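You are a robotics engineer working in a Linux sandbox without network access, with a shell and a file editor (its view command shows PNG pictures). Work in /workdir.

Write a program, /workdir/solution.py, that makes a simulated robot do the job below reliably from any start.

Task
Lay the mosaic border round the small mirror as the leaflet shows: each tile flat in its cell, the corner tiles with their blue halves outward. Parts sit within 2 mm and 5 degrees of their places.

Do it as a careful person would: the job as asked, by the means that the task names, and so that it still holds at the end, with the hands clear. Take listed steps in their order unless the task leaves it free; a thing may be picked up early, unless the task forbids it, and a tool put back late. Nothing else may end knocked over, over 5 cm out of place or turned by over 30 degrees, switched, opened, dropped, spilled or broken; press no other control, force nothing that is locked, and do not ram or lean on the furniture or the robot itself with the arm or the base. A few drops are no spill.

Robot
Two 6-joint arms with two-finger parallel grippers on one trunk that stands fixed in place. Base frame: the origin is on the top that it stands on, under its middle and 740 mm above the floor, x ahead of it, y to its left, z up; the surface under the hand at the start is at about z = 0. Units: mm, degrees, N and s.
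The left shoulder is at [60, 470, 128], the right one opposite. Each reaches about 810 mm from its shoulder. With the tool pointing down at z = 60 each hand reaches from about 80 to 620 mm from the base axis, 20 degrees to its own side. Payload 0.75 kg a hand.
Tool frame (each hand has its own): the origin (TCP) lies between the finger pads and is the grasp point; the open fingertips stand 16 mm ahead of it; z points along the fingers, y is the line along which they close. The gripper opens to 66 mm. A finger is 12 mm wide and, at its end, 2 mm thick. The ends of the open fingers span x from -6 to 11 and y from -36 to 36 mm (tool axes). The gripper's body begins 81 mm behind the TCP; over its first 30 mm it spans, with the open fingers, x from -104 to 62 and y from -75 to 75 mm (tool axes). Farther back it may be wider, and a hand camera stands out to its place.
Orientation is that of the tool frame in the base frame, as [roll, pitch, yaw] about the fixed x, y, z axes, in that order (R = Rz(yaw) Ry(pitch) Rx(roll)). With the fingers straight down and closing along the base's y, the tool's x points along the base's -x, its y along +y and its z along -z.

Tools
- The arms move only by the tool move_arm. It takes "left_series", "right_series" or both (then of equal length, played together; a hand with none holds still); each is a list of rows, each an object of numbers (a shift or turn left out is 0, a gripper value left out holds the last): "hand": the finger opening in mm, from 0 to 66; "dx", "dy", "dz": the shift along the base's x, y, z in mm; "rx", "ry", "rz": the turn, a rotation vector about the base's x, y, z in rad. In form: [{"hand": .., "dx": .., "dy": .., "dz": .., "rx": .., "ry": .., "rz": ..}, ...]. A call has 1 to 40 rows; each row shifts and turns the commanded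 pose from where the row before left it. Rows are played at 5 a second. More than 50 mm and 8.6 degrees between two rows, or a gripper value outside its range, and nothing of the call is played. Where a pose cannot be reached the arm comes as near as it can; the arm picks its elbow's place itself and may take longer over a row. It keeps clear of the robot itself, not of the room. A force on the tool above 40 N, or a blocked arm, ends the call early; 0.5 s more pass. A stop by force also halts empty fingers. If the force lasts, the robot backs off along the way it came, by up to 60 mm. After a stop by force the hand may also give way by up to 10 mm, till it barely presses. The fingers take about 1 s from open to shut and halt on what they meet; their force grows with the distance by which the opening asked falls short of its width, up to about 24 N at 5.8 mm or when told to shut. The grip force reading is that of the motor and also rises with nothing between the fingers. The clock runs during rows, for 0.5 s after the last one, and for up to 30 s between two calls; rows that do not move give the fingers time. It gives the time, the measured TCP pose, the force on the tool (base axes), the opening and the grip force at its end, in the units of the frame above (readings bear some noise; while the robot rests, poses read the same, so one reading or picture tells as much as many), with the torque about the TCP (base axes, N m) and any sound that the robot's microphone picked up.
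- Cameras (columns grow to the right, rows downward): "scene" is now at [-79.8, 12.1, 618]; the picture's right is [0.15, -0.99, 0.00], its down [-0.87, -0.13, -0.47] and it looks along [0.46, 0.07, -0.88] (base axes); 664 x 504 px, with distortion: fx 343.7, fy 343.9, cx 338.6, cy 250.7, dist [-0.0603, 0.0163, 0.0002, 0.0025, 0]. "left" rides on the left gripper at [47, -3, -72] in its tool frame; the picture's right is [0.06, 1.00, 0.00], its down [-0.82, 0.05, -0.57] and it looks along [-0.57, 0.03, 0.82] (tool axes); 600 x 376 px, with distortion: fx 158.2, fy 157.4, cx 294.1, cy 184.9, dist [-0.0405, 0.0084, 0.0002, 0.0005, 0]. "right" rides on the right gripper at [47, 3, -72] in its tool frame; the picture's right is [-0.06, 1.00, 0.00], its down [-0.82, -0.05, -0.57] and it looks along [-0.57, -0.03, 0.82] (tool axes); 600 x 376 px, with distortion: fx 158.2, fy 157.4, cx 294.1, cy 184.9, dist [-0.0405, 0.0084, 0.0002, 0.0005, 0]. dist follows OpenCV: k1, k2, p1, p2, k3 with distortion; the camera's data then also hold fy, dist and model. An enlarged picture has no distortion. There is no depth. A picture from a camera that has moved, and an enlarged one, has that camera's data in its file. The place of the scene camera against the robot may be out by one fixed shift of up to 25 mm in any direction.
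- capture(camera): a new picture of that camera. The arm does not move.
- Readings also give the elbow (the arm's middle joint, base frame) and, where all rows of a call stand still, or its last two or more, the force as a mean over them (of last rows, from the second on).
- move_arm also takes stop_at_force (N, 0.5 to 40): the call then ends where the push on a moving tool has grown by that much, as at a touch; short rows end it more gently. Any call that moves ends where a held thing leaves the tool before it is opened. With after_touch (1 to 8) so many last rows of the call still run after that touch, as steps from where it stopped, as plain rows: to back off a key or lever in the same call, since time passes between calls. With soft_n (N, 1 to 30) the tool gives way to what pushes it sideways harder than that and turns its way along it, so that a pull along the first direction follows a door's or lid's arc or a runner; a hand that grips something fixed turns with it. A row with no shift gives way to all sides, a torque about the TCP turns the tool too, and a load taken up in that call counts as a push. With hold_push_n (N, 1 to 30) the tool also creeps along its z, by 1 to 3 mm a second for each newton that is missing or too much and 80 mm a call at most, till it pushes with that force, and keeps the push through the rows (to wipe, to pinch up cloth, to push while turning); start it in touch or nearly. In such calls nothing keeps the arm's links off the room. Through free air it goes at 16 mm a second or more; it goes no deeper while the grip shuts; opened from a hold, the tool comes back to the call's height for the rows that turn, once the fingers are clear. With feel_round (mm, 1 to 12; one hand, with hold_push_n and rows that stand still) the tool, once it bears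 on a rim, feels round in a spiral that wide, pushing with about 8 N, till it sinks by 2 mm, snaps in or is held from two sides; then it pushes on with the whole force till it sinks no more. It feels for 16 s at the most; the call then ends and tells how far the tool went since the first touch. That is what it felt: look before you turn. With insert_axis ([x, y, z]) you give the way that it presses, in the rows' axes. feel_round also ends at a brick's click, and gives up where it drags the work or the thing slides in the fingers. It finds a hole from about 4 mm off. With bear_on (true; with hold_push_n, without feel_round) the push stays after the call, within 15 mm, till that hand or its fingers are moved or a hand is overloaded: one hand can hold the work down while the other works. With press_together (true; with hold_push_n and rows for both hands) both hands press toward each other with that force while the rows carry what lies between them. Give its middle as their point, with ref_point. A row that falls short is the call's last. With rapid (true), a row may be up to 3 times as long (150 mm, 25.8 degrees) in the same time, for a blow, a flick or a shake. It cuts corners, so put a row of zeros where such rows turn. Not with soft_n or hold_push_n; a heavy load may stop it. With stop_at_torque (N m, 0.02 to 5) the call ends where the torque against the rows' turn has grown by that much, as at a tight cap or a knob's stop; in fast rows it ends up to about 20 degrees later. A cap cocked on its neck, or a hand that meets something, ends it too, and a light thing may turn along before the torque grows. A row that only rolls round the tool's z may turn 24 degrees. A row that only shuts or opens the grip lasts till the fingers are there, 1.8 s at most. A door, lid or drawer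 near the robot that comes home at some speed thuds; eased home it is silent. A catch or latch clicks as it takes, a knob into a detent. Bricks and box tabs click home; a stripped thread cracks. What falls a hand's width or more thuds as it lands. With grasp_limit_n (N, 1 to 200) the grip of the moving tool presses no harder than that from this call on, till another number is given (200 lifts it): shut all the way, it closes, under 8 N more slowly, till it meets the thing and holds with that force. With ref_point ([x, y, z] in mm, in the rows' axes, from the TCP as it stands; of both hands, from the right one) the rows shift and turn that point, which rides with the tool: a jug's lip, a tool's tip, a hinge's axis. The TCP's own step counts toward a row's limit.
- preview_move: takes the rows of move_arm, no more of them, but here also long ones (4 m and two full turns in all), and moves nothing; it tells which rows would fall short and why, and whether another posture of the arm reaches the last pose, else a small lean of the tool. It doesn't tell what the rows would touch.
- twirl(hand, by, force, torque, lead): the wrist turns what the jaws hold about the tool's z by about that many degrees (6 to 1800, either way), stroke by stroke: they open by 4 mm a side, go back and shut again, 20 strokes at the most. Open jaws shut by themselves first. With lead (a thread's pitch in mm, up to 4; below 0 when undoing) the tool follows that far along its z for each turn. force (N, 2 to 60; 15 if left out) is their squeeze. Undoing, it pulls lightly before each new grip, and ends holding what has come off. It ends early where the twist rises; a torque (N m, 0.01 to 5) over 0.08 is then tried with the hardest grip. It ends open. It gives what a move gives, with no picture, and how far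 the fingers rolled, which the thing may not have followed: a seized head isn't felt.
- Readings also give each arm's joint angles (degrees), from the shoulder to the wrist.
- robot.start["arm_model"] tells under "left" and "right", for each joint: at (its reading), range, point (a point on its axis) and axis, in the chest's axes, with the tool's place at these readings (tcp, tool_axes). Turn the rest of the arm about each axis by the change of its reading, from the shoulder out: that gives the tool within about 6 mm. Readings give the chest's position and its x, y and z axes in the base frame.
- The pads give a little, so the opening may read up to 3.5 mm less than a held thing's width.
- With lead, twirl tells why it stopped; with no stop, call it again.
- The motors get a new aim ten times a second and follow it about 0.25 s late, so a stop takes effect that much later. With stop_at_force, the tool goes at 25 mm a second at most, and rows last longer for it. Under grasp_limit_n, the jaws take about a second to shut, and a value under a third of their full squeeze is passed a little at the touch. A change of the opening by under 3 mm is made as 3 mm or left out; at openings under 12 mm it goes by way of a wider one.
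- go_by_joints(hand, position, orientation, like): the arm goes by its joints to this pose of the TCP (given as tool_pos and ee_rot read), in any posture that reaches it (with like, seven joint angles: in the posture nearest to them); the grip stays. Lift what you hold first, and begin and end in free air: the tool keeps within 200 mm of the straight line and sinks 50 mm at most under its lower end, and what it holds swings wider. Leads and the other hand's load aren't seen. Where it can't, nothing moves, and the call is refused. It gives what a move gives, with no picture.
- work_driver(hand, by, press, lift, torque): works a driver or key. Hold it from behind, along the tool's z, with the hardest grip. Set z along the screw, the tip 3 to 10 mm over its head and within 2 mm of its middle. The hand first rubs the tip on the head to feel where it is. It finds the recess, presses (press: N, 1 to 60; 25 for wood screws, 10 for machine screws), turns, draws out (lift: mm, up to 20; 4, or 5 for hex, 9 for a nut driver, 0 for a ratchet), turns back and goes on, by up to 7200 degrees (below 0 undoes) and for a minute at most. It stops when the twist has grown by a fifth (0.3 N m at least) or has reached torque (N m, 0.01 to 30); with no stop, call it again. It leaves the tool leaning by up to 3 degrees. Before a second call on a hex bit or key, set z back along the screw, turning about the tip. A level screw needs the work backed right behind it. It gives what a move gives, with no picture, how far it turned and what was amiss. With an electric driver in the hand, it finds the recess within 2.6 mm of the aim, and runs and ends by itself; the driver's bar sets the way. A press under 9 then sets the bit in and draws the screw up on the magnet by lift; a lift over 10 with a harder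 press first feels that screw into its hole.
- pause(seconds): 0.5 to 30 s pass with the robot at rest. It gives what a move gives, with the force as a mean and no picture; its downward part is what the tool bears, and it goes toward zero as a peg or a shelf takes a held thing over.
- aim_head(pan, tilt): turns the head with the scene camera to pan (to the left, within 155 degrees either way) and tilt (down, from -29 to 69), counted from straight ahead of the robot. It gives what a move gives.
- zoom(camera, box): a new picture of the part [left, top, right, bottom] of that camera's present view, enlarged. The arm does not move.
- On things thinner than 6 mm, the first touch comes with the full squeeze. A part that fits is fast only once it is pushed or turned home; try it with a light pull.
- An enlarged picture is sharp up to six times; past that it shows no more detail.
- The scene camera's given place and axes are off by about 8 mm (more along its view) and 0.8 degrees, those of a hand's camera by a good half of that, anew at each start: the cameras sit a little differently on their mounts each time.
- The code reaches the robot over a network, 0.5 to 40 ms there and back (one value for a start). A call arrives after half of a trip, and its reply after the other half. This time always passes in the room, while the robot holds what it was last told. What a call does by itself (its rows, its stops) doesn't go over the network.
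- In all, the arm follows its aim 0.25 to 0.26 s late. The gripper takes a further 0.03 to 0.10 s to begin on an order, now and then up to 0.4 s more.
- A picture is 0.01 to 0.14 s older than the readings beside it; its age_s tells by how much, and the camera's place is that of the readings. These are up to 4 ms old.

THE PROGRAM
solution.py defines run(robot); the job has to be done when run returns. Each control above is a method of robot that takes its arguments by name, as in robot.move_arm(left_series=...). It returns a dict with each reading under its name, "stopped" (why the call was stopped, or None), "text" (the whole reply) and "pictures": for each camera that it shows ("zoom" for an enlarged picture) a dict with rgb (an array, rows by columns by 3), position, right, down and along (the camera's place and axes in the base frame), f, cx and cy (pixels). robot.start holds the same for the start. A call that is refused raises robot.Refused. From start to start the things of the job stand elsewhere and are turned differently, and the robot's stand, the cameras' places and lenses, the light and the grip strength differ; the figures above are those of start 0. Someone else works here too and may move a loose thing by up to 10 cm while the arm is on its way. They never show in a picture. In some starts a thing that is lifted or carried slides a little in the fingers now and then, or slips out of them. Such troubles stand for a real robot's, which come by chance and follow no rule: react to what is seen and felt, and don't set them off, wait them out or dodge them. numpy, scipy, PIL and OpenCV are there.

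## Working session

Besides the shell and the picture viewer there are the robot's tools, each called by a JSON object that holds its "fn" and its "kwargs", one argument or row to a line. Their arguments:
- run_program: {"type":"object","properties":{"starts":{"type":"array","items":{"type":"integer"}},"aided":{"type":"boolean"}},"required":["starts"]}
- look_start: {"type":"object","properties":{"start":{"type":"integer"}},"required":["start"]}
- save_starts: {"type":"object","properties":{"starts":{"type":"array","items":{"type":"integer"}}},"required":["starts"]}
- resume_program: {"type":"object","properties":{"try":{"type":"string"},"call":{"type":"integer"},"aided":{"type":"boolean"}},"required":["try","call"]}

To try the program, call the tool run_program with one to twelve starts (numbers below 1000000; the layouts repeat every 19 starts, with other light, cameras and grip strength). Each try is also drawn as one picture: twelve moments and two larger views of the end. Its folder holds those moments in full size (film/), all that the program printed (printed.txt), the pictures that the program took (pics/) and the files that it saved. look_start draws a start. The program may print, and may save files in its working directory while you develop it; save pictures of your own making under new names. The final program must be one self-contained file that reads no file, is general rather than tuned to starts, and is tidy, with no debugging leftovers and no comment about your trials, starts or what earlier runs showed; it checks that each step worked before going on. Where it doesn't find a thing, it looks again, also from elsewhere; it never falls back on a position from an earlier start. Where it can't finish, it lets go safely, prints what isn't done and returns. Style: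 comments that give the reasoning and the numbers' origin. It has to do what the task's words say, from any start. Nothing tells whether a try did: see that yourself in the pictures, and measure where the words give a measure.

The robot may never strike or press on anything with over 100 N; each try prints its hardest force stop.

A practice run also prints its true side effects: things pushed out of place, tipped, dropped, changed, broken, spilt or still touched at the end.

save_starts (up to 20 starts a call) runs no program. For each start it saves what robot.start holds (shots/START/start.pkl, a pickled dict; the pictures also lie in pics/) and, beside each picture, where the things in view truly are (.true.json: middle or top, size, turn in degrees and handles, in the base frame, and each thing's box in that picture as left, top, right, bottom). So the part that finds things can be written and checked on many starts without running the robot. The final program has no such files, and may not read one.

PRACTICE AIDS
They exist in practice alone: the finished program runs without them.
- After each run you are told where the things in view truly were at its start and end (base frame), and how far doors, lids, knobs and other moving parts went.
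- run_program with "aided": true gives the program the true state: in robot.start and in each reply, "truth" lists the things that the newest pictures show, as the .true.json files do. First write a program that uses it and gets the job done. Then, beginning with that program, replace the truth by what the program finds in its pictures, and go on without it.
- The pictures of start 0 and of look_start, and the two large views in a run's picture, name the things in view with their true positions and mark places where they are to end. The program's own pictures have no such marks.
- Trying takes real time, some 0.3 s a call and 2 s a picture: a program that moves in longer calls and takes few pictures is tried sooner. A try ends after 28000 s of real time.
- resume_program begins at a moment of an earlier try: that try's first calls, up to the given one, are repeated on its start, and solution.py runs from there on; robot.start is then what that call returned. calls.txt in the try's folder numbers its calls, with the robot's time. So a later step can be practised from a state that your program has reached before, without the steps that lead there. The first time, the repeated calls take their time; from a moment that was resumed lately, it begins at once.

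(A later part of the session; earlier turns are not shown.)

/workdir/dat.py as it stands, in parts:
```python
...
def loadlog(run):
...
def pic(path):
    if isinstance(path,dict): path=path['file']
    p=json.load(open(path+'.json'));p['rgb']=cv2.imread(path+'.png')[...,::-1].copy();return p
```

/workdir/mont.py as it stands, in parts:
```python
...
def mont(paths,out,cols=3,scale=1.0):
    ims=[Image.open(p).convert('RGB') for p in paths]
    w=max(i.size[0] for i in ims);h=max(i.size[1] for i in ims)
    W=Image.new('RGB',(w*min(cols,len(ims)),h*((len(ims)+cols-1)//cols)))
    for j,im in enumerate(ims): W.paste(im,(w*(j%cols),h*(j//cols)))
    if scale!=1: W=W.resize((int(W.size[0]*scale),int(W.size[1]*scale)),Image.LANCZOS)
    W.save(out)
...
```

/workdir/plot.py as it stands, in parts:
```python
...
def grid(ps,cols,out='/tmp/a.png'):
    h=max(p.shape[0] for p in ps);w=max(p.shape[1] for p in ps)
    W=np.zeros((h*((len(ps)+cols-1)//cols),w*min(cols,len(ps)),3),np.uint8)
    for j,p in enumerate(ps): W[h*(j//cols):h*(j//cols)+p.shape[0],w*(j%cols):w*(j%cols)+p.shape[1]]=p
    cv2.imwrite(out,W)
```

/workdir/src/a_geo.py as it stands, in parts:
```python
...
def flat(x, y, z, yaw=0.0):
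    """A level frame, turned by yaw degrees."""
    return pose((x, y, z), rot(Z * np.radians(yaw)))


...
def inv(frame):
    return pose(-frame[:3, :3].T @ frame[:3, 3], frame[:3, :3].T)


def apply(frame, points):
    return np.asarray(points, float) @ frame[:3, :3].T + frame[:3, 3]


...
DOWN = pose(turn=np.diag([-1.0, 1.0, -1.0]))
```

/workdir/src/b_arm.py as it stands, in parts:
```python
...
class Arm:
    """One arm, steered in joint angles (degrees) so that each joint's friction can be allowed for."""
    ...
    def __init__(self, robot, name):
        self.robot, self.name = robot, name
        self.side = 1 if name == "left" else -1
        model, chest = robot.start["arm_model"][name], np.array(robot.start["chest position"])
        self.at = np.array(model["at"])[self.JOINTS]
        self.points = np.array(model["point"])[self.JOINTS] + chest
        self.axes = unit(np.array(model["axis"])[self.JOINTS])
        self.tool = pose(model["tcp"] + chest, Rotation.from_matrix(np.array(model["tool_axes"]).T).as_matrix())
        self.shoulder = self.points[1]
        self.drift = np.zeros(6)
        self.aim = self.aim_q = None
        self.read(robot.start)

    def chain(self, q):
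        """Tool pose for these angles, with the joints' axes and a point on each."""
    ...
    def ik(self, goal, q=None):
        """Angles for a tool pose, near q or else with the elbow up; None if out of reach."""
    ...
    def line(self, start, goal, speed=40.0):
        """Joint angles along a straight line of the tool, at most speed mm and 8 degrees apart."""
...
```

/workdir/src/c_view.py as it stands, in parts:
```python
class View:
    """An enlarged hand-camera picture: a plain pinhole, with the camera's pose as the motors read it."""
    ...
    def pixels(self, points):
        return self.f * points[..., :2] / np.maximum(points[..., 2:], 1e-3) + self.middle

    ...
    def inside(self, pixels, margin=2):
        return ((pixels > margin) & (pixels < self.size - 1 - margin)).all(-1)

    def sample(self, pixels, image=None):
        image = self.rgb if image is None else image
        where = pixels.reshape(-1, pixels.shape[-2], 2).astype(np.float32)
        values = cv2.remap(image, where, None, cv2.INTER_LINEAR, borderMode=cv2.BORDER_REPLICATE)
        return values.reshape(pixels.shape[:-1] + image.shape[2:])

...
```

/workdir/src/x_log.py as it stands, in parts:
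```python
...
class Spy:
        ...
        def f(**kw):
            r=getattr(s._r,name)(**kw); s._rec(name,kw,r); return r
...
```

```bash
cd /workdir; cat src/c_view.py src/x_log.py src/exp1.py; cat dat.py mont.py plot.py; cat dev_board.py; cat an6.py
```

```text
class View:
    """An enlarged hand-camera picture: a plain pinhole, with the camera's pose as the motors read it."""

    def __init__(self, picture):
        self.rgb = np.asarray(picture["rgb"], np.float32)
        self.f, self.middle = picture["f"], np.array([picture["cx"], picture["cy"]]) + PIXEL_ORIGIN
        axes = np.array([picture["right"], picture["down"], picture["along"]]).T
        self.read_pose = pose(picture["position"], Rotation.from_matrix(axes).as_matrix())
        self.size = np.array(self.rgb.shape[1::-1])

    def pixels(self, points):
        return self.f * points[..., :2] / np.maximum(points[..., 2:], 1e-3) + self.middle

    def rays(self, pixels):
        flat_part = (np.asarray(pixels, float) - self.middle) / self.f
        return np.concatenate([flat_part, np.ones_like(flat_part[..., :1])], -1)

    def inside(self, pixels, margin=2):
        return ((pixels > margin) & (pixels < self.size - 1 - margin)).all(-1)

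    def sample(self, pixels, image=None):
        image = self.rgb if image is None else image
        where = pixels.reshape(-1, pixels.shape[-2], 2).astype(np.float32)
        values = cv2.remap(image, where, None, cv2.INTER_LINEAR, borderMode=cv2.BORDER_REPLICATE)
        return values.reshape(pixels.shape[:-1] + image.shape[2:])

    def across(self, frame, points, along, outward):
        """Pixels of edge points, the edges' unit normals in the picture, and pixels per mm along these."""
        seen = self.pixels(apply(frame, points))
        tangent = unit(self.pixels(apply(frame, points + along)) - seen)
        normal = tangent[:, ::-1] * [1, -1]
        scale = ((self.pixels(apply(frame, points + 0.1 * outward)) - seen) * normal).sum(-1) * 10
        return seen, normal * np.where(scale < 0, -1, 1)[:, None], abs(scale)

    def misfit(self, frame, points, found, normal):
        """How far (px) found edge pixels lie from the model's, and how a nudge of the frame moves the model's."""
        at = apply(frame, points)
        pull = self.f / at[:, 2:] * np.c_[normal, -(normal * at[:, :2]).sum(1) / at[:, 2]] @ frame[:3, :3]
        return ((found - self.pixels(at)) * normal).sum(1), np.c_[pull, np.cross(points, pull)]


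PIXEL_ORIGIN = 0.0


def peak(response, offsets):
    """Place and height of each row's highest value, between samples by a parabola."""
    rows, best = np.arange(len(response)), response.argmax(1)
    inner = np.clip(best, 1, response.shape[1] - 2)
    a, b, c = (response[rows, inner + k] for k in (-1, 0, 1))
    part = np.clip(0.5 * (a - c) / np.minimum(a - 2 * b + c, -1e-9), -1, 1)
    return offsets[inner] + part * (offsets[1] - offsets[0]), np.where(best == inner, b, 0)


import pickle
class Spy:
    """dev only: records every call"""
    def __init__(s,robot):
        s._r=robot; s.start=robot.start; s.Refused=robot.Refused; s.log=[]; s.truth={}; s.note={}
        s._rec('start',{},robot.start)
    def _rec(s,name,kw,r):
        d={a:b for a,b in r.items() if a not in('text','pictures')}
        d['tag']=name; d['kw']=kw; d['n']=len(s.log); d.update(s.note); s.log.append(d)
        for t in r.get('truth') or []: s.truth[(t['name'],tuple(t['centre']))]=t
        if r.get('stopped') or 'out of reach' in r['text'] or 'leant' in r['text']: print('TROUBLE',d['n'],r['text'][-300:])
    def __getattr__(s,name):
        def f(**kw):
            r=getattr(s._r,name)(**kw); s._rec(name,kw,r); return r
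        return f
    def mark(s,**k): s.log[-1].update(k)
    def save(s): pickle.dump(s.log,open('log.pkl','wb'))


def run(robot):
    robot=Spy(robot); rng=np.random.default_rng(int(robot.start['left_tool_pos'][1]*10))
    arms=[Arm(robot,h) for h in('left','right')]
    for a in arms: a.anchor(flat(380,a.side*400,240)@DOWN)
    def go(a,x,y,z,yaw=0,tilt=(0,0),grip=None):
        q=a.ik(flat(x,y,z,yaw)@pose(turn=rot(np.radians([*tilt,0])))@DOWN)
        if a.room(q)<0: return False
        p=a.line(a.q,q)
        if len(p)>1: p=p[:-1]+[p[-1]*.8+p[-2]*.2,p[-1]]
        q0=a.q.copy(); way=a.follow(p,grip=grip); robot.mark(hand=a.name,goal=q,q=a.q,aim_q=a.aim_q,way=way,q0=q0); return True
    def zoom(a,box,**k):
        robot.zoom(camera=a.name,box=box); robot.mark(hand=a.name,box=box,q=a.q,opening=a.opening,**k)
    try:
      for a in arms:
        sg=a.side
        for x,y in((380,220),(230,200),(260,60)):
            if go(a,x,sg*y,270):
                zoom(a,[0,0,600,376],kind='survey'); zoom(a,[130,0,470,213],kind='survey')
        B=[t for t in robot.truth.values() if 'board' in t['name']][0]['centre']
        for k,(dx,dy,z,yaw) in enumerate(((0,0,160,0),(-50,50,100,0),(50,50,100,0),(0,60,70,-90),(-40,20,120,-90),(0,-20,70,-160),(0,30,120,90),(-60,-30,70,0),(-40,130,150,0),(0,60,65,0))):
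            p=np.array([B[0]+dx,B[1]+sg*dy]);sh=a.shoulder[:2];d=np.linalg.norm(p-sh)
            if d>560:p=sh+(p-sh)*560/d
            if go(a,*p,z,sg*yaw):
                zoom(a,[0,0,600,376],kind='board'); zoom(a,[150,0,450,188],kind='board')
        go(a,B[0]-10,B[1]+sg*62,110,0)
        for o in (66,45,20,0):
            a.follow([a.q]*3,grip=o); zoom(a,[215,110,375,210],kind='finger')
        a.follow([a.q],grip=50)
        for t in list(robot.truth.values()):
            c=t['centre']
            if 'tile' not in t['name'] or c[1]*sg<0: continue
            yaw=(t['yaw']+45)%90-45
            if c[0]>400: yaw-=sg*90
            if not go(a,c[0],c[1],90,yaw): print('skip',c); continue
            zoom(a,[190,30,410,168],kind='tile',tile=t)
            if t['tilt']>5 or rng.random()<0.25:
                go(a,c[0],c[1],60,yaw)
                zoom(a,[205,70,385,183],kind='tile',tile=t)
                go(a,c[0],c[1],90,yaw)
        go(a,380,sg*400,240,grip=66)
    except Trouble as e: print('trouble',e)
    robot.save()
import pickle,glob,json,numpy as np,cv2
def loadlog(run):
    L=pickle.load(open(f'/workdir/runs/{run}/log.pkl','rb'))
    F=sorted(glob.glob(f'/workdir/runs/{run}/pics/*_zoom.png'),key=lambda p:int(p.split('/')[-1].split('_')[0]))
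    Z=[d for d in L if d['tag']=='zoom'];assert len(F)==len(Z),(len(F),len(Z))
    last=None
    for d in L:
        if 'left_tool_pos' in d:last=d
        elif d['tag']=='zoom': d['read']=last
    for d,f in zip(Z,F): d['file']=f[:-4]
    return L,Z
def pic(path):
    if isinstance(path,dict): path=path['file']
    p=json.load(open(path+'.json'));p['rgb']=cv2.imread(path+'.png')[...,::-1].copy();return p
import sys
from PIL import Image
def mont(paths,out,cols=3,scale=1.0):
    ims=[Image.open(p).convert('RGB') for p in paths]
    w=max(i.size[0] for i in ims);h=max(i.size[1] for i in ims)
    W=Image.new('RGB',(w*min(cols,len(ims)),h*((len(ims)+cols-1)//cols)))
    for j,im in enumerate(ims): W.paste(im,(w*(j%cols),h*(j//cols)))
    if scale!=1: W=W.resize((int(W.size[0]*scale),int(W.size[1]*scale)),Image.LANCZOS)
    W.save(out)
if __name__=='__main__':
    mont(sys.argv[4:],sys.argv[1],int(sys.argv[2]),float(sys.argv[3]))
import numpy as np, cv2
COL=[(200,80,0),(0,120,255),(0,160,0),(0,0,220),(160,0,160),(90,90,90),(160,160,0),(0,0,0)]
def panel(series,w=520,h=330,title='',lines=True):
    im=np.full((h,w,3),255,np.uint8)
    S=[(np.arange(len(s)),np.asarray(s,float)) if not isinstance(s,tuple) else (np.asarray(s[0],float),np.asarray(s[1],float)) for s in series]
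    xs=np.concatenate([s[0] for s in S]);ys=np.concatenate([s[1] for s in S])
    x0,x1,y0,y1=np.nanmin(xs),np.nanmax(xs),np.nanmin(ys),np.nanmax(ys)
    if y1==y0:y1+=1
    if x1==x0:x1+=1
    X=lambda x:(50+(x-x0)/(x1-x0)*(w-60)).astype(int); Y=lambda y:(h-20-(y-y0)/(y1-y0)*(h-40)).astype(int)
    for v in np.linspace(y0,y1,5):
        y=int(Y(np.array(v)));cv2.line(im,(50,y),(w-10,y),(225,225,225));cv2.putText(im,'%.4g'%v,(0,y+4),0,0.38,(0,0,0))
    for v in np.linspace(x0,x1,5):
        x=int(X(np.array(v)));cv2.line(im,(x,20),(x,h-20),(225,225,225));cv2.putText(im,'%.4g'%v,(x-20,h-5),0,0.38,(0,0,0))
    for k,(x,y) in enumerate(S):
        ok=np.isfinite(y);p=np.c_[X(x[ok]),Y(y[ok])].astype(np.int32)
        if lines:cv2.polylines(im,[p],False,COL[k%8],1,cv2.LINE_AA)
        for a in p:cv2.circle(im,tuple(int(v) for v in a),2,COL[k%8],-1)
    cv2.putText(im,title,(60,14),0,0.5,(0,0,0))
    return im
def grid(ps,cols,out='/tmp/a.png'):
    h=max(p.shape[0] for p in ps);w=max(p.shape[1] for p in ps)
    W=np.zeros((h*((len(ps)+cols-1)//cols),w*min(cols,len(ps)),3),np.uint8)
    for j,p in enumerate(ps): W[h*(j//cols):h*(j//cols)+p.shape[0],w*(j%cols):w*(j%cols)+p.shape[1]]=p
    cv2.imwrite(out,W)
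exec(open('/workdir/src/a_geo.py').read()+open('/workdir/src/b_arm.py').read()+open('/workdir/src/c_view.py').read())
from scipy.ndimage import gaussian_filter1d
PITCH=31.0
def rib_samples():
    P=[];A=[]
    cells=[(i,j) for i in range(6) for j in range(5) if i in(0,5) or j in(0,4)]
    seen=set()
    for i,j in cells:
        c=np.array([(i-2.5)*PITCH,(j-2)*PITCH,0])
        for di,dj in((1,0),(-1,0),(0,1),(0,-1)):
            o=(i+di,j+dj)
            if (o,(i,j)) in seen: continue
            seen.add(((i,j),o))
            if o not in cells and 0<=o[0]<6 and 0<=o[1]<5: continue
            n=np.array([di,dj,0.]);t=np.cross(Z,n)
            for s in(-10,-5,0,5,10): P.append(c+n*PITCH/2+t*s);A.append(n)
    return np.array(P),np.array(A)
RP,RN=rib_samples();RT=np.cross(Z,RN)
def measure(v,T,reach):
    seen,normal,scale=v.across(T,RP,RT,RN)
    ok=v.inside(seen,4)&(apply(T,RP)[:,2]>20)&(scale>0.5)
    P,N,Tt,seen,normal,scale=RP[ok],RN[ok],RT[ok],seen[ok],normal[ok],scale[ok]
    if len(P)<6: return None
    step=0.15;t=np.arange(-reach-3.3,reach+3.31,step)
    G=P[:,None,None]+np.array([-1.7,0,1.7])[None,:,None,None]*Tt[:,None,None]+t[None,None,:,None]*N[:,None,None]
    c=v.sample(v.pixels(apply(T,G))).mean(1)
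    warm=(c[...,0]+c[...,1])/2+1
    k=np.median(c[...,2]/warm,axis=1,keepdims=True)
    F=(c[...,2]-k*warm)/np.median(warm,axis=1,keepdims=True)
    S=gaussian_filter1d(F,0.45/step,axis=1);m=int(round(1.8/step))
    L,C,R=S[:,:-2*m],S[:,m:-m],S[:,2*m:];tt=t[m:-m]
    resp=C-(L+R)/2-1.0*abs(L-R)*0
    good=(abs(L)<0.09)&(abs(R)<0.09)&(abs(tt)<=reach)
    off,h=peak(np.where(gaussian_filter1d(good*1.,1,axis=1)>0.01,resp,0),tt)
    ok=(h>0.03)&(h<0.3)&(np.median(warm,axis=1)>30)&(abs(k[:,0]-np.median(k[h>0.03]))<0.15) if (h>0.03).any() else h>1
    return P[ok],v.pixels(apply(T,P+off[:,None]*N))[ok],normal[ok],scale[ok],h[ok]
def fit(v,T,reaches=(8,6,3,1.5,1),prior=(10,10,10,.1,.1,.1)):
    T0=T
    for reach in reaches:
        m=measure(v,T,reach)
        if m is None or len(m[0])<10: return None
        P,found,normal,scale,h=m
        sig=np.hypot(0.2,0.05*scale)
        for it in range(6):
            r,J=v.misfit(T,P,found,normal)
            w=1/(1+(r/np.maximum(2*sig,scale*reach/2/(1+it)**1.5))**2)**2/sig**2
            H=J.T@(J*w[:,None])+np.diag(1/np.array(prior)**2)
            T=T@nudge(np.linalg.solve(H,J.T@(w*r)+gap(T,T0)/np.array(prior)**2))
    r,J=v.misfit(T,P,found,normal)
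    return T,r/scale,P,np.linalg.inv(H),h,found
if __name__=='__main__':
    from dat import *;import sys,time
    np.set_printoptions(precision=2,suppress=True,linewidth=200)
    out=[]
    for s in (0,18,3,10,15,12):
        L,Zs=loadlog(f'008_start{s}')
        B=[t for d in L for t in d.get('truth') or [] if 'board' in t['name']][0]
        W=flat(*B['centre'][:2],24,B['yaw']); 
        for h in('left','right'):
            corr=np.eye(4);row=[]
            for d in Zs:
                if d['hand']!=h or d['kind'] not in('board',):continue
                v=View(pic(d));T0=inv(v.read_pose)@W
                best=None
                for dx in ((0,0),(8,0),(-8,0),(0,8),(0,-8),(14,0),(-14,0),(0,14),(0,-14)):
                    f=fit(v,corr@T0@flat(*dx,0))
                    if f and (best is None or (abs(f[1])<0.3).sum()>(abs(best[1])<0.3).sum()): best=f
                if best is None: row.append('-');continue
                n=(abs(best[1])<0.3).sum()
                row.append('%d/%d %.2f'%(n,len(best[1]),np.median(abs(best[1]))))
                if n>25 and n>0.7*len(best[1]):
                    out.append(dict(s=s,h=h,d=d,T=best[0],cov=best[3],W=W,read=v.read_pose,B=B))
            print(s,h,' | '.join(row))
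    pickle.dump(out,open('/tmp/boardfits.pkl','wb'))
from dev_board import *
from dat import *
from scipy.optimize import least_squares
np.set_printoptions(precision=2,suppress=True,linewidth=220)
O=pickle.load(open('/tmp/boardfits.pkl','rb'))
class Rb: pass
for s in (0,3,15,12,10):
    L,_=loadlog(f'008_start{s}');rb=Rb();rb.start=L[0]
    for h in('left','right'):
        a=Arm(rb,h)
        D=[o for o in O if o['s']==s and o['h']==h and o['d']['box'][0]==150]
        if s==0:
          for o in D:
            true=o['W']@inv(o['T']);print(s,h,o['d']['q'],true[:3,3]-o['read'][:3,3],np.degrees(rotvec(true[:3,:3]@o['read'][:3,:3].T)),np.sqrt(np.diag(o['cov']))[:3])
        # camera given relative to tool
        Xs=[inv(a.fk(o['d']['q']))@o['read'] for o in D]
        X0=Xs[0]@nudge(np.mean([gap(Xs[0],x) for x in Xs],0))
        ways={d['n']:d['way'] for d in L if 'way' in d}
        def feats(o):
            q=o['d']['q'];F,ax,pt=a.chain(q)
            r1=np.linalg.norm((pt[4]-pt[1])[:2])/500;r2=np.linalg.norm((pt[4]-pt[2])[:2])/300
            return r1,r2,ways[o['d']['read']['n']]
        def model(x,o,mode):
            r1,r2,way=feats(o)
            dq=x[:6]+np.array([0,x[15]*r1,x[16]*r2,0,0,0])*(mode>=1)+x[17:23]*way*(mode>=2)
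            C=a.fk(o['d']['q']+dq)@X0@nudge(x[6:12]*[1,1,1,.01745,.01745,.01745])
            return inv(C)@o['W']@flat(x[12],x[13],0,x[14])
        for mode in(0,1,2):
            pri=np.r_[[3]*6,[6]*3,[.6]*3,.4,.4,.4,3,3,[.3]*6]
            def res(x,raw=False):
                R=[gap(inv(o['T']),inv(model(x,o,mode)))*[1,1,1,57.3,57.3,57.3] for o in D]
                if raw: return np.array(R)
                return np.r_[(np.array(R)/[.4,.4,.4,.15,.15,.15]).ravel(),x/pri]
            r=least_squares(res,np.zeros(23));R=res(r.x,True)
            print(s,h,mode,'rms',np.sqrt((R**2).mean(0)),'dq',r.x[:6],'cam',r.x[6:12],r.x[15:17] if mode else '',r.x[17:23] if mode>1 else '')
```

```bash
cd /workdir; cat > /tmp/v1.py <<'E'
import sys; sys.path.insert(0,'/workdir')
from dat import *; from mont import mont
for s in (0,18):
    L,Z=loadlog(f'008_start{s}')
    P=[d['file']+'.png' for d in Z if d['kind']=='survey' and d['box'][0]==0]
    mont(P,f'/tmp/s{s}.png',3,1.0)
L,Z=loadlog('008_start3')
mont([d['file']+'.png' for d in Z if d['kind']=='finger']+[d['file']+'.png' for d in Z if d['kind']=='tile'][:4],'/tmp/f.png',4,0.8)
E
python3 /tmp/v1.py; cat /tmp/all.txt | head -60; ls runs/008_start0; cat runs/008_start0/calls.txt | head -20
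```

```text
0 [340.3, 98.4, 222.7] [303.7, -182.5, 252.2] [8.6, 62.0] [-79.8  12.1 618. ] 343.7 (504, 664, 3) [(158.2, (376, 600, 3)), (158.2, (376, 600, 3))] [0.1, -0.1, 128.2] [60.0, 470.0, -48.0]
     blue mosaic tile [216.0, 283.0, 16.0] [28.0, 28.0, 11.0] -5.0 0 [10.0, 21.0]
     blue mosaic tile [335.0, 229.0, 16.0] [28.0, 28.0, 11.0] -86.0 0 [10.0, 21.0]
     blue mosaic tile [441.0, -157.0, 16.0] [28.0, 28.0, 11.0] -62.0 0 [10.0, 21.0]
     small mirror board [290.0, 13.0, 17.0] [198.0, 167.0, 15.0] -2.0 0 [10.0, 25.0]
     teal mosaic tile [206.0, -204.0, 12.0] [28.0, 28.0, 11.0] 80.0 26 [0.0, 24.0]
     teal mosaic tile [311.0, -291.0, 16.0] [28.0, 28.0, 11.0] -50.0 0 [10.0, 21.0]
     teal mosaic tile [335.0, 163.0, 16.0] [28.0, 28.0, 11.0] -99.0 0 [10.0, 21.0]
     teal mosaic tile [422.0, 227.0, 16.0] [28.0, 28.0, 11.0] -138.0 0 [10.0, 21.0]
     two-colour corner tile [210.0, 333.0, 13.0] [28.0, 28.0, 11.0] -26.0 44 [0.0, 27.0]
     two-colour corner tile [388.0, 337.0, 14.0] [28.0, 28.0, 11.0] 45.0 29 [0.0, 29.0]
     two-colour corner tile [405.0, -213.0, 16.0] [28.0, 28.0, 11.0] -91.0 0 [10.0, 21.0]
     two-colour corner tile [447.0, -58.0, 16.0] [28.0, 28.0, 11.0] -11.0 0 [10.0, 21.0]
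     white mosaic tile [427.0, 146.0, 16.0] [28.0, 28.0, 11.0] 113.0 0 [10.0, 21.0]
     yellow mosaic tile [235.0, 216.0, 16.0] [28.0, 28.0, 11.0] 108.0 0 [10.0, 21.0]
     yellow mosaic tile [265.0, -129.0, 16.0] [28.0, 28.0, 11.0] 63.0 0 [10.0, 21.0]
     yellow mosaic tile [384.0, -159.0, 16.0] [28.0, 28.0, 11.0] 46.0 0 [10.0, 21.0]
1 [321.9, 147.0, 222.7] [395.8, -469.8, 220.0] None [-1381.2 -3666.2  1429.1] 299.3 (504, 664, 3) [(158.2, (376, 600, 3)), (158.2, (376, 600, 3))] [-0.0, -0.1, 128.0] [60.0, 470.0, -48.0]
     blue mosaic tile [225.0, 288.0, 16.0] [28.0, 28.0, 11.0] -70.0 0 [10.0, 21.0]
     blue mosaic tile [228.0, -168.0, 16.0] [28.0, 28.0, 11.0] -34.0 0 [10.0, 21.0]
     blue mosaic tile [285.0, 279.0, 16.0] [28.0, 28.0, 11.0] -86.0 0 [10.0, 21.0]
     blue mosaic tile [381.0, -105.0, 16.0] [28.0, 28.0, 11.0] 18.0 0 [10.0, 21.0]
     small mirror board [285.0, 58.0, 17.0] [198.0, 167.0, 15.0] -90.0 0 [10.0, 25.0]
     teal mosaic tile [251.0, -255.0, 16.0] [28.0, 28.0, 11.0] -116.0 0 [10.0, 21.0]
     teal mosaic tile [385.0, 260.0, 16.0] [28.0, 28.0, 11.0] 168.0 0 [10.0, 21.0]
     teal mosaic tile [411.0, -231.0, 13.0] [28.0, 28.0, 11.0] -92.0 36 [0.0, 26.0]
     two-colour corner tile [170.0, 363.0, 16.0] [28.0, 28.0, 11.0] -12.0 0 [10.0, 21.0]
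     two-colour corner tile [281.0, 330.0, 16.0] [28.0, 28.0, 11.0] 69.0 0 [10.0, 21.0]
     two-colour corner tile [285.0, -163.0, 16.0] [28.0, 28.0, 11.0] -81.0 0 [10.0, 21.0]
     two-colour corner tile [355.0, -163.0, 16.0] [28.0, 28.0, 11.0] -91.0 0 [10.0, 21.0]
     white mosaic tile [161.0, -185.0, 14.0] [28.0, 28.0, 11.0] 130.0 29 [0.0, 28.0]
     white mosaic tile [366.0, 202.0, 16.0] [28.0, 28.0, 11.0] 173.0 0 [10.0, 21.0]
     yellow mosaic tile [151.0, 297.0, 11.0] [28.0, 28.0, 11.0] 15.0 26 [0.0, 22.0]
     yellow mosaic tile [264.0, -107.0, 16.0] [28.0, 28.0, 11.0] 50.0 0 [10.0, 21.0]
2 [332.2, 124.9, 258.4] [319.8, -152.5, 222.4] None [-1038.2 -3686.9  1593.2] 288.7 (504, 664, 3) [(158.2, (376, 600, 3)), (158.2, (376, 600, 3))] [-0.0, 0.1, 128.0] [60.0, 470.0, -48.0]
     blue mosaic tile [209.0, 331.0, 13.0] [28.0, 28.0, 11.0] -114.0 45 [0.0, 27.0]
     blue mosaic tile [312.0, 187.0, 16.0] [28.0, 28.0, 11.0] -76.0 0 [10.0, 21.0]
     blue mosaic tile [449.0, -115.0, 16.0] [28.0, 28.0, 11.0] 174.0 0 [10.0, 21.0]
     small mirror board [335.0, 8.0, 17.0] [198.0, 167.0, 15.0] -90.0 0 [10.0, 25.0]
     teal mosaic tile [243.0, 162.0, 16.0] [28.0, 28.0, 11.0] -67.0 0 [10.0, 21.0]
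     teal mosaic tile [273.0, -189.0, 16.0] [28.0, 28.0, 11.0] 31.0 0 [10.0, 21.0]
     teal mosaic tile [325.0, -223.0, 16.0] [28.0, 28.0, 11.0] -94.0 0 [10.0, 21.0]
     teal mosaic tile [405.0, 229.0, 16.0] [28.0, 28.0, 11.0] 88.0 0 [10.0, 21.0]
     two-colour corner tile [211.0, 236.0, 14.0] [28.0, 28.0, 11.0] 22.0 35 [0.0, 29.0]
     two-colour corner tile [386.0, -211.0, 16.0] [28.0, 28.0, 11.0] -172.0 0 [10.0, 21.0]
     two-colour corner tile [425.0, -163.0, 16.0] [28.0, 28.0, 11.0] 174.0 0 [10.0, 21.0]
     two-colour corner tile [451.0, 294.0, 16.0] [28.0, 28.0, 11.0] 147.0 0 [10.0, 21.0]
     white mosaic tile [405.0, 163.0, 16.0] [28.0, 28.0, 11.0] 7.0 0 [10.0, 21.0]
     yellow mosaic tile [185.0, 167.0, 6.0] [28.0, 28.0, 11.0] 86.0 0 [0.0, 11.0]
     yellow mosaic tile [337.0, -135.0, 16.0] [28.0, 28.0, 11.0] 179.0 0 [10.0, 21.0]
     yellow mosaic tile [382.0, 295.0, 16.0] [28.0, 28.0, 11.0] -117.0 0 [10.0, 21.0]
3 [338.4, 107.3, 257.2] [364.4, -206.4, 223.2] None [-1213.5 -3734.1  1277. ] 300.9 (504, 664, 3) [(158.2, (376, 600, 3)), (158.2, (376, 600, 3))] [0.0, 0.1, 128.0] [60.0, 470.0, -48.0]
     blue mosaic tile [312.0, 359.0, 16.0] [28.0, 28.0, 11.0] 108.0 0 [10.0, 21.0]
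     blue mosaic tile [335.0, 279.0, 16.0] [28.0, 28.0, 11.0] -86.0 0 [10.0, 21.0]
     blue mosaic tile [423.0, -73.0, 16.0] [28.0, 28.0, 11.0] 126.0 0 [10.0, 21.0]
     small mirror board [335.0, 58.0, 17.0] [198.0, 167.0, 15.0] -90.0 0 [10.0, 25.0]
     teal mosaic tile [204.0, -245.0, 11.0] [28.0, 28.0, 11.0] 103.0 23 [0.0, 23.0]
     teal mosaic tile [405.0, -229.0, 16.0] [28.0, 28.0, 11.0] 86.0 0 [10.0, 21.0]
     teal mosaic tile [412.0, 202.0, 16.0] [28.0, 28.0, 11.0] 2.0 0 [10.0, 21.0]
     two-colour corner tile [209.0, 364.0, 13.0] [28.0, 28.0, 11.0] 165.0 31 [0.0, 26.0]
calls.txt
film
film.png
log.pkl
pics
printed.txt
solution.py
1 1.6 s go_by_joints
2 3.0 s go_by_joints
3 4.8 s move_arm
4 4.8 s zoom
5 4.8 s zoom
6 6.3 s move_arm
7 6.3 s zoom
8 6.4 s zoom
9 7.9 s move_arm
10 7.9 s zoom
11 8.0 s zoom
12 9.5 s move_arm
13 9.5 s zoom
14 9.6 s zoom
15 10.9 s move_arm
16 10.9 s zoom
17 10.9 s zoom
18 12.3 s move_arm
19 12.3 s zoom
20 12.3 s zoom
```

View /tmp/s0.png

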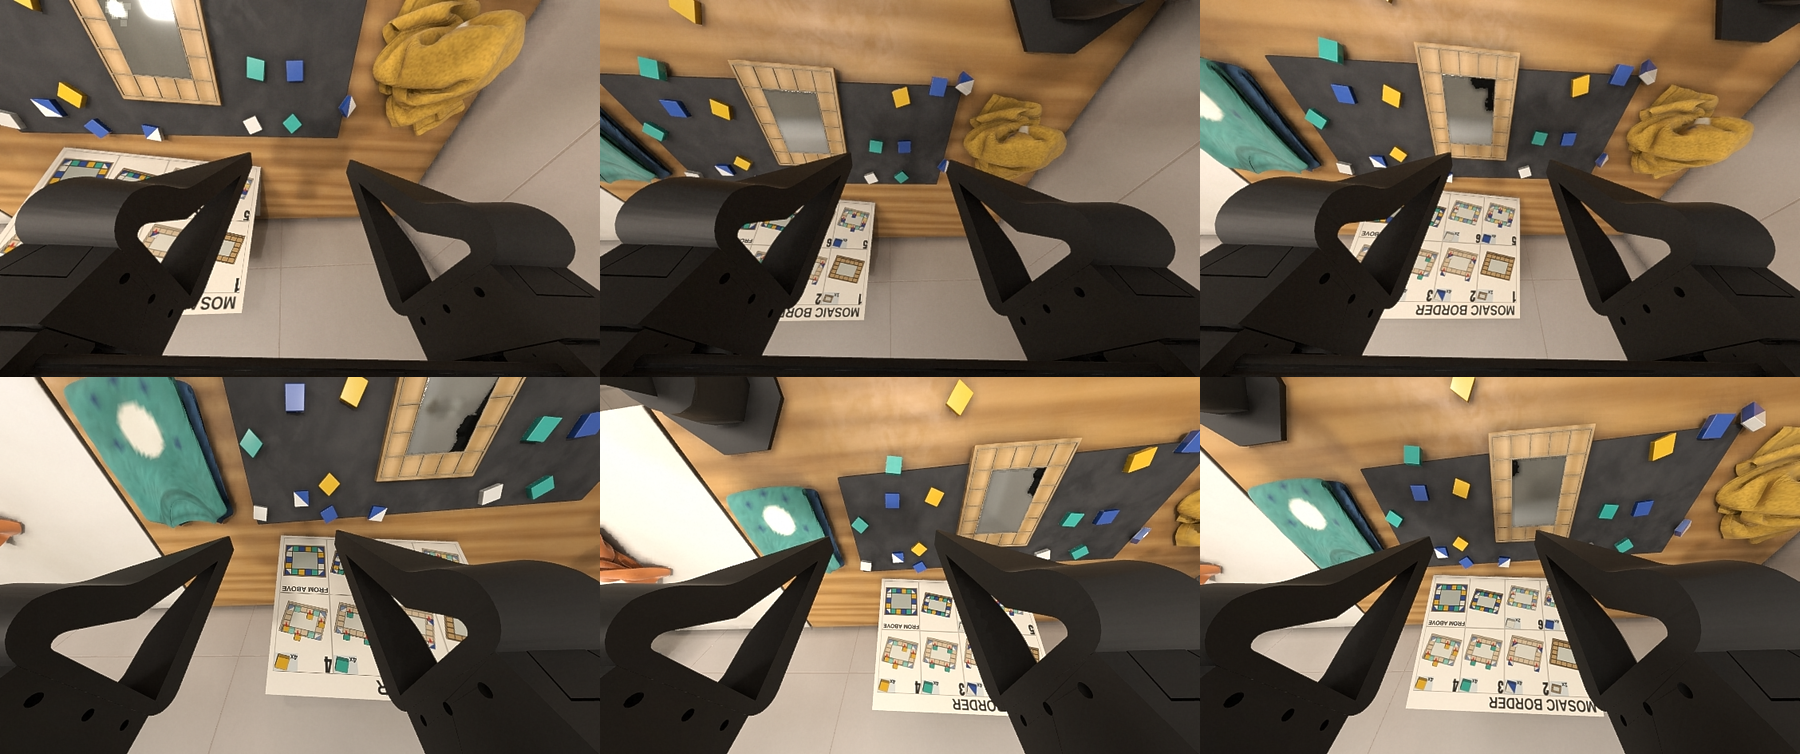

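View /tmp/f.png

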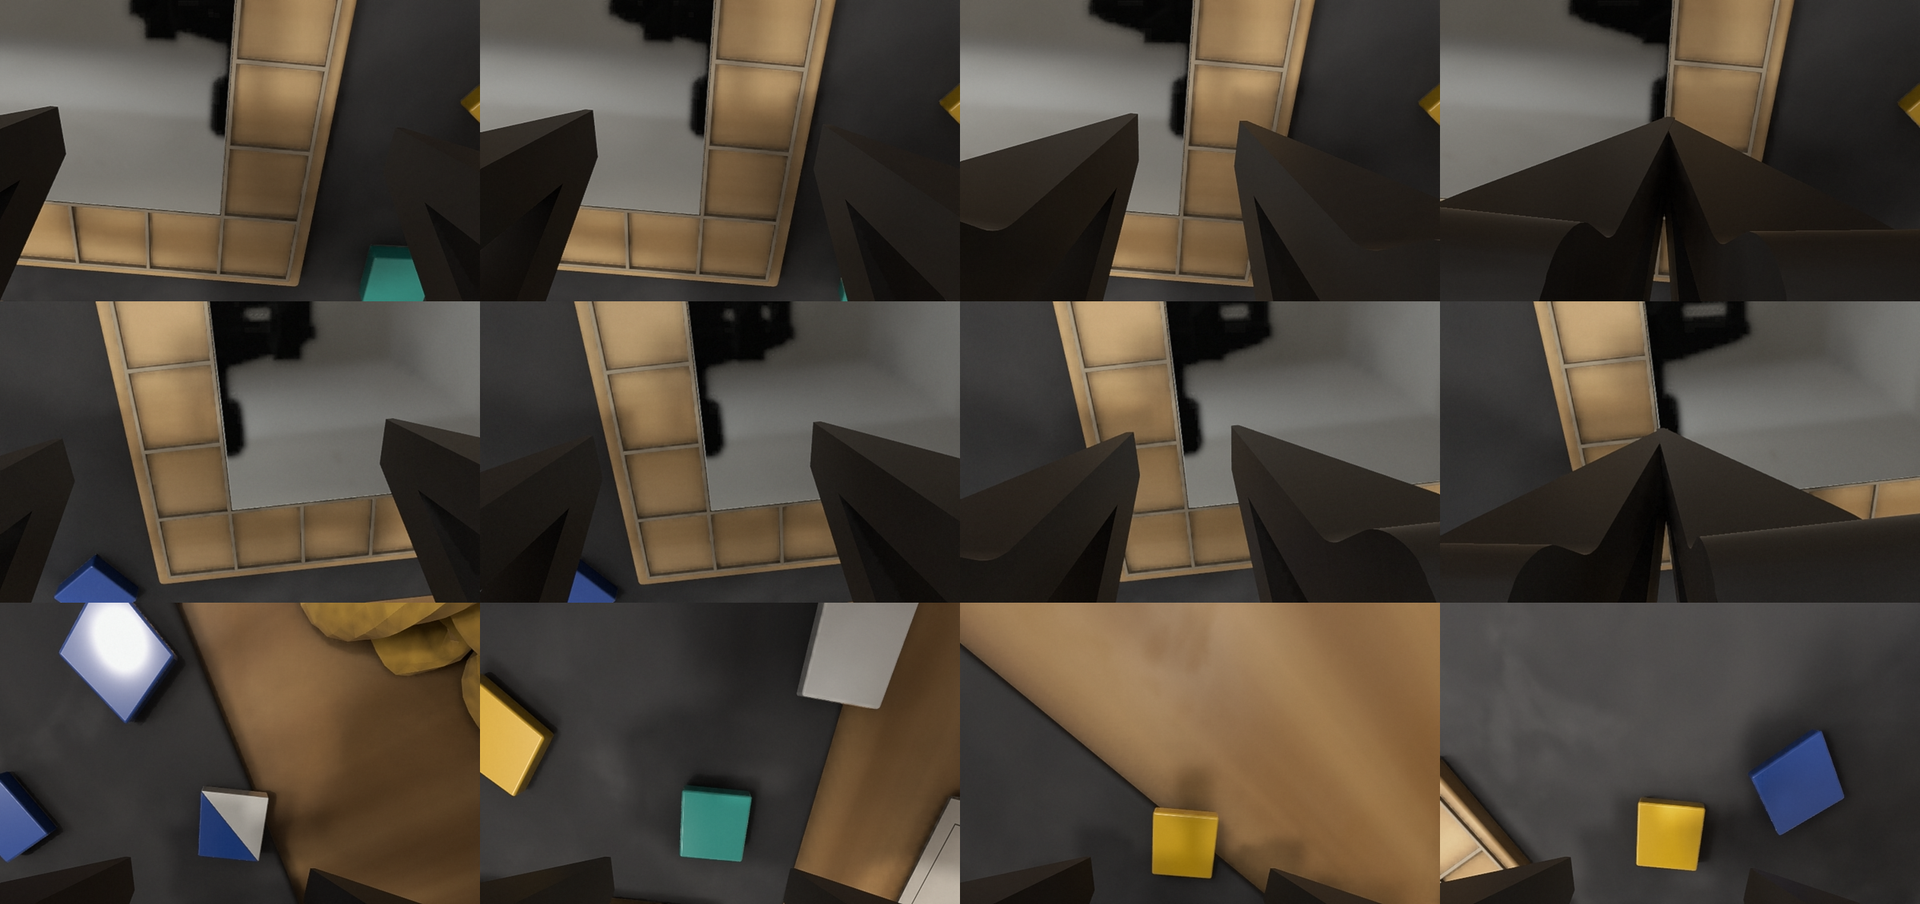

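```bash
cd /workdir; cat > an7.py <<'E'
from dev_board import *
from dat import *
np.set_printoptions(precision=2,suppress=True,linewidth=220)
ims=[]
for s in (0,18,3,10,15,12):
    L,Zs=loadlog(f'008_start{s}')
    for h in('left','right'):
        D=[d for d in Zs if d['hand']==h and d['kind']=='survey' and d['box'][0]==130]
        px=[]
        for d in D:
            v=View(pic(d));g=np.stack(np.meshgrid(np.arange(250,420,3.),np.arange(-220,220,3.)),-1);g=np.dstack([g,np.full(g.shape[:2],10)])
            p=v.pixels(apply(inv(v.read_pose),g));ok=v.inside(p)&(p[...,1]<260);px.append(v.sample(p)[ok])
        px=np.concatenate(px);m=px.max(1);sel=(m<np.percentile(m,55))&(m>np.percentile(m,10))
        mat=np.median(px[sel],0);gain=mat.mean()/mat
        print(s,h,'mat',mat,'gain',gain)
        T=[d for d in Zs if d['hand']==h and d['kind'] in('tile',)]
        H=np.zeros((400,400))
        for d in T+D:
            c=cv2.GaussianBlur(pic(d)['rgb'].astype(np.float32),(0,0),1.5)[:300].reshape(-1,3)*gain+2
            c=c[c.max(1)>35]
            u=np.log(c[:,0]/c[:,1]);w=np.log(c[:,2]/c[:,1])
            H+=np.histogram2d(-w,u,bins=400,range=[[-1.4,2.2],[-2.2,1.4]])[0]
        im=cv2.applyColorMap((np.log1p(H)/8*255).clip(0,255).astype(np.uint8),cv2.COLORMAP_INFERNO)
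        for k in np.arange(-2,2.1,.5):
            x=int((k+2.2)/3.6*400);y=int((-k+1.4)/3.6*400)
            cv2.line(im,(x,0),(x,6),(255,255,255));cv2.line(im,(0,y),(6,y),(255,255,255));cv2.putText(im,'%g'%k,(x-8,18),0,.35,(255,255,255));cv2.putText(im,'%g'%k,(8,y+4),0,.35,(255,255,255))
        cv2.putText(im,f'{s} {h}',(300,390),0,.5,(255,255,255));ims.append(im)
from plot import grid;grid(ims,4)
class Rb:pass
rb=Rb();rb.start=L[0];a=Arm(rb,'left')
for p in((210,333),(209,364),(193,389),(170,363),(108,300),(151,297)):
    for z in (22,32,60,90):
        q=a.ik(flat(*p,z,0)@DOWN);print(p,z,q, a.chain(q)[2][2] if q is not None else None)
print(L[0]['arm_model']['left'])
E
python3 an7.py; grep -v '^[0-9]' /tmp/all.txt | awk -F'[][]' '{split($2,a,","); d=sqrt((a[1]-60)^2+((a[2]<0?-a[2]:a[2])-470)^2); if(d<235||d>540) print d,$0}' | sort -n
```

```text
0 left mat [70.09 65.38 61.44] gain [0.94 1.   1.07]
0 right mat [71.88 67.97 64.25] gain [0.95 1.   1.06]
18 left mat [64.42 64.78 66.53] gain [1.01 1.01 0.98]
18 right mat [66.81 54.94 51.24] gain [0.86 1.05 1.13]
3 left mat [57.3  55.38 54.28] gain [0.97 1.   1.03]
3 right mat [56.56 55.52 55.12] gain [0.99 1.   1.01]
10 left mat [66.92 62.88 60.98] gain [0.95 1.01 1.04]
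10 right mat [63.4  58.66 59.73] gain [0.96 1.03 1.01]
15 left mat [62.86 60.47 60.39] gain [0.97 1.01 1.01]
15 right mat [62.38 59.25 58.62] gain [0.96 1.01 1.02]
12 left mat [56.73 56.92 56.37] gain [1.   1.   1.01]
12 right mat [53.64 53.78 53.  ] gain [1.   0.99 1.01]
(210, 333) 22 [ 42.38 -12.91 147.93   0.04  45.01  42.31] [ 53.37 475.91 433.85]
(210, 333) 32 [ 42.38 -14.77 147.04   0.04  47.77  42.32] [ 46.   482.63 433.39]
(210, 333) 60 [ 42.38 -19.35 144.16   0.04  55.22  42.32] [ 28.07 498.99 430.91]
(210, 333) 90 [ 42.38 -23.19 140.51   0.04  62.72  42.33] [ 13.13 512.62 427.33]
(209, 364) 22 [ 35.4  -16.97 151.62   0.04  45.4   35.34] [ 35.01 487.62 432.44]
(209, 364) 32 [ 35.4  -18.96 150.66   0.03  48.34  35.34] [ 26.42 493.73 431.2 ]
(209, 364) 60 [ 35.4  -23.76 147.59   0.03  56.2   35.35] [  5.9  508.31 426.7 ]
(209, 364) 90 [ 35.4  -27.68 143.75   0.03  63.98  35.35] [-10.65 520.07 421.45]
(193, 389) 22 [ 31.31 -23.02 156.36   0.03  46.7   31.25] [  6.58 502.35 427.53]
(193, 389) 32 [ 31.31 -25.17 155.29   0.03  49.92  31.25] [ -2.98 508.17 424.97]
(193, 389) 60 [ 31.31 -30.21 151.92   0.03  58.33  31.26] [-25.02 521.58 417.35]
(193, 389) 90 [ 31.31 -34.16 147.77   0.03  66.43  31.26] [-41.83 531.8  409.81]
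(170, 363) 22 [ 44.17 -23.57 156.74   0.04  46.86  44.11] [ 13.1  515.42 426.91]
(170, 363) 32 [ 44.17 -25.73 155.67   0.04  50.1   44.11] [  5.03 523.26 424.23]
(170, 363) 60 [ 44.17 -30.79 152.27   0.04  58.55  44.12] [-13.48 541.24 416.33]
(170, 363) 90 [ 44.17 -34.73 148.09   0.04  66.67  44.12] [-27.51 554.87 408.61]
(108, 300) 22 [ 74.21 -18.3  152.73   0.06  45.58  74.13] [ 49.71 506.15 431.65]
(108, 300) 32 [ 74.21 -20.33 151.75   0.06  48.59  74.13] [ 46.8  516.46 430.13]
(108, 300) 60 [ 74.21 -25.19 148.62   0.05  56.58  74.14] [ 39.88 540.89 424.95]
(108, 300) 90 [ 74.21 -29.13 144.71   0.05  64.44  74.15] [ 34.37 560.37 419.17]
(151, 297) 22 [ 62.23 -14.41 149.34   0.06  45.09  62.15] [ 52.05 484.93 433.51]
(151, 297) 32 [ 62.23 -16.33 148.43   0.05  47.92  62.16] [ 47.3  493.95 432.77]
(151, 297) 60 [ 62.23 -20.98 145.48   0.05  55.53  62.16] [ 35.82 515.75 429.56]
(151, 297) 90 [ 62.23 -24.87 141.76   0.05  63.13  62.17] [ 26.36 533.71 425.35]
{'at': [50.5, 9.33, 0.0, 78.88, 0.0, 92.54, 50.47], 'range': [[-175.0, 175.0], [-104.0, 70.0], [0.0, 0.0], [2.0, 178.0], [-175.0, 175.0], [-105.0, 126.0], [-175.0, 175.0]], 'point': [[60.0, 470.0, -48.0], [60.0, 470.0, 0.0], [60.0, 470.0, 0.0], [128.3, 387.1, 286.4], [255.5, 232.9, 292.7], [319.0, 155.8, 295.8], [318.2, 156.8, 191.1]], 'axis': [[0.0, 0.0, -1.0], [0.7716, 0.6361, 0.0], [0.0, 0.0, 0.0], [0.7716, 0.6361, 0.0], [-0.6357, 0.7713, -0.0313], [0.7716, 0.6361, 0.0001], [0.0083, -0.0101, 0.9999]], 'slides': [False, False, False, False, False, False, False], 'tcp': [317.5, 157.8, 96.1], 'tool_axes': [[-1.0, -0.0002, 0.0075], [-0.0002, 0.9999, 0.0101], [-0.0075, 0.0101, -0.9999]]}
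153.457      two-colour corner tile [170.0, 363.0, 16.0] [28.0, 28.0, 11.0] -12.0 0 [10.0, 21.0]
155.724      two-colour corner tile [193.0, 389.0, 12.0] [28.0, 28.0, 11.0] -94.0 33 [0.0, 25.0]
182.222      two-colour corner tile [211.0, 368.0, 16.0] [28.0, 28.0, 11.0] -175.0 0 [10.0, 21.0]
182.858      two-colour corner tile [209.0, 364.0, 13.0] [28.0, 28.0, 11.0] 165.0 31 [0.0, 26.0]
191.565      two-colour corner tile [159.0, 306.0, 13.0] [28.0, 28.0, 11.0] -23.0 28 [0.0, 26.0]
195.474      yellow mosaic tile [151.0, 297.0, 11.0] [28.0, 28.0, 11.0] 15.0 26 [0.0, 22.0]
203.148      two-colour corner tile [210.0, 333.0, 13.0] [28.0, 28.0, 11.0] -26.0 44 [0.0, 27.0]
203.494      yellow mosaic tile [219.0, 343.0, 12.0] [28.0, 28.0, 11.0] -58.0 23 [0.0, 24.0]
203.769      blue mosaic tile [209.0, 331.0, 13.0] [28.0, 28.0, 11.0] -114.0 45 [0.0, 27.0]
212.151      yellow mosaic tile [208.0, 318.0, 12.0] [28.0, 28.0, 11.0] 95.0 31 [0.0, 25.0]
212.424      two-colour corner tile [228.0, 340.0, 13.0] [28.0, 28.0, 11.0] 59.0 25 [0.0, 26.0]
218.344      yellow mosaic tile [225.0, 327.0, 16.0] [28.0, 28.0, 11.0] 167.0 0 [10.0, 21.0]
219.738      blue mosaic tile [198.0, 299.0, 6.0] [28.0, 28.0, 11.0] 2.0 0 [0.0, 11.0]
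234.068      two-colour corner tile [238.0, 318.0, 16.0] [28.0, 28.0, 11.0] 54.0 0 [10.0, 21.0]
552.073      yellow mosaic tile [384.0, 23.0, 16.0] [28.0, 28.0, 11.0] -148.0 0 [10.0, 21.0]
552.635      two-colour corner tile [418.0, -49.0, 16.0] [28.0, 28.0, 11.0] 123.0 0 [10.0, 21.0]
561.805      white mosaic tile [432.0, 49.0, 16.0] [28.0, 28.0, 11.0] -115.0 0 [10.0, 21.0]
565.255      two-colour corner tile [447.0, -58.0, 16.0] [28.0, 28.0, 11.0] -11.0 0 [10.0, 21.0]
575.911      blue mosaic tile [428.0, -27.0, 16.0] [28.0, 28.0, 11.0] 97.0 0 [10.0, 21.0]
577.692      blue mosaic tile [448.0, -42.0, 16.0] [28.0, 28.0, 11.0] 80.0 0 [10.0, 21.0]
579.581      white mosaic tile [443.0, 35.0, 16.0] [28.0, 28.0, 11.0] -100.0 0 [10.0, 21.0]
583.154      blue mosaic tile [445.0, -32.0, 16.0] [28.0, 28.0, 11.0] 31.0 0 [10.0, 21.0]
606.898      two-colour corner tile [450.0, -5.0, 16.0] [28.0, 28.0, 11.0] -78.0 0 [10.0, 21.0]
```

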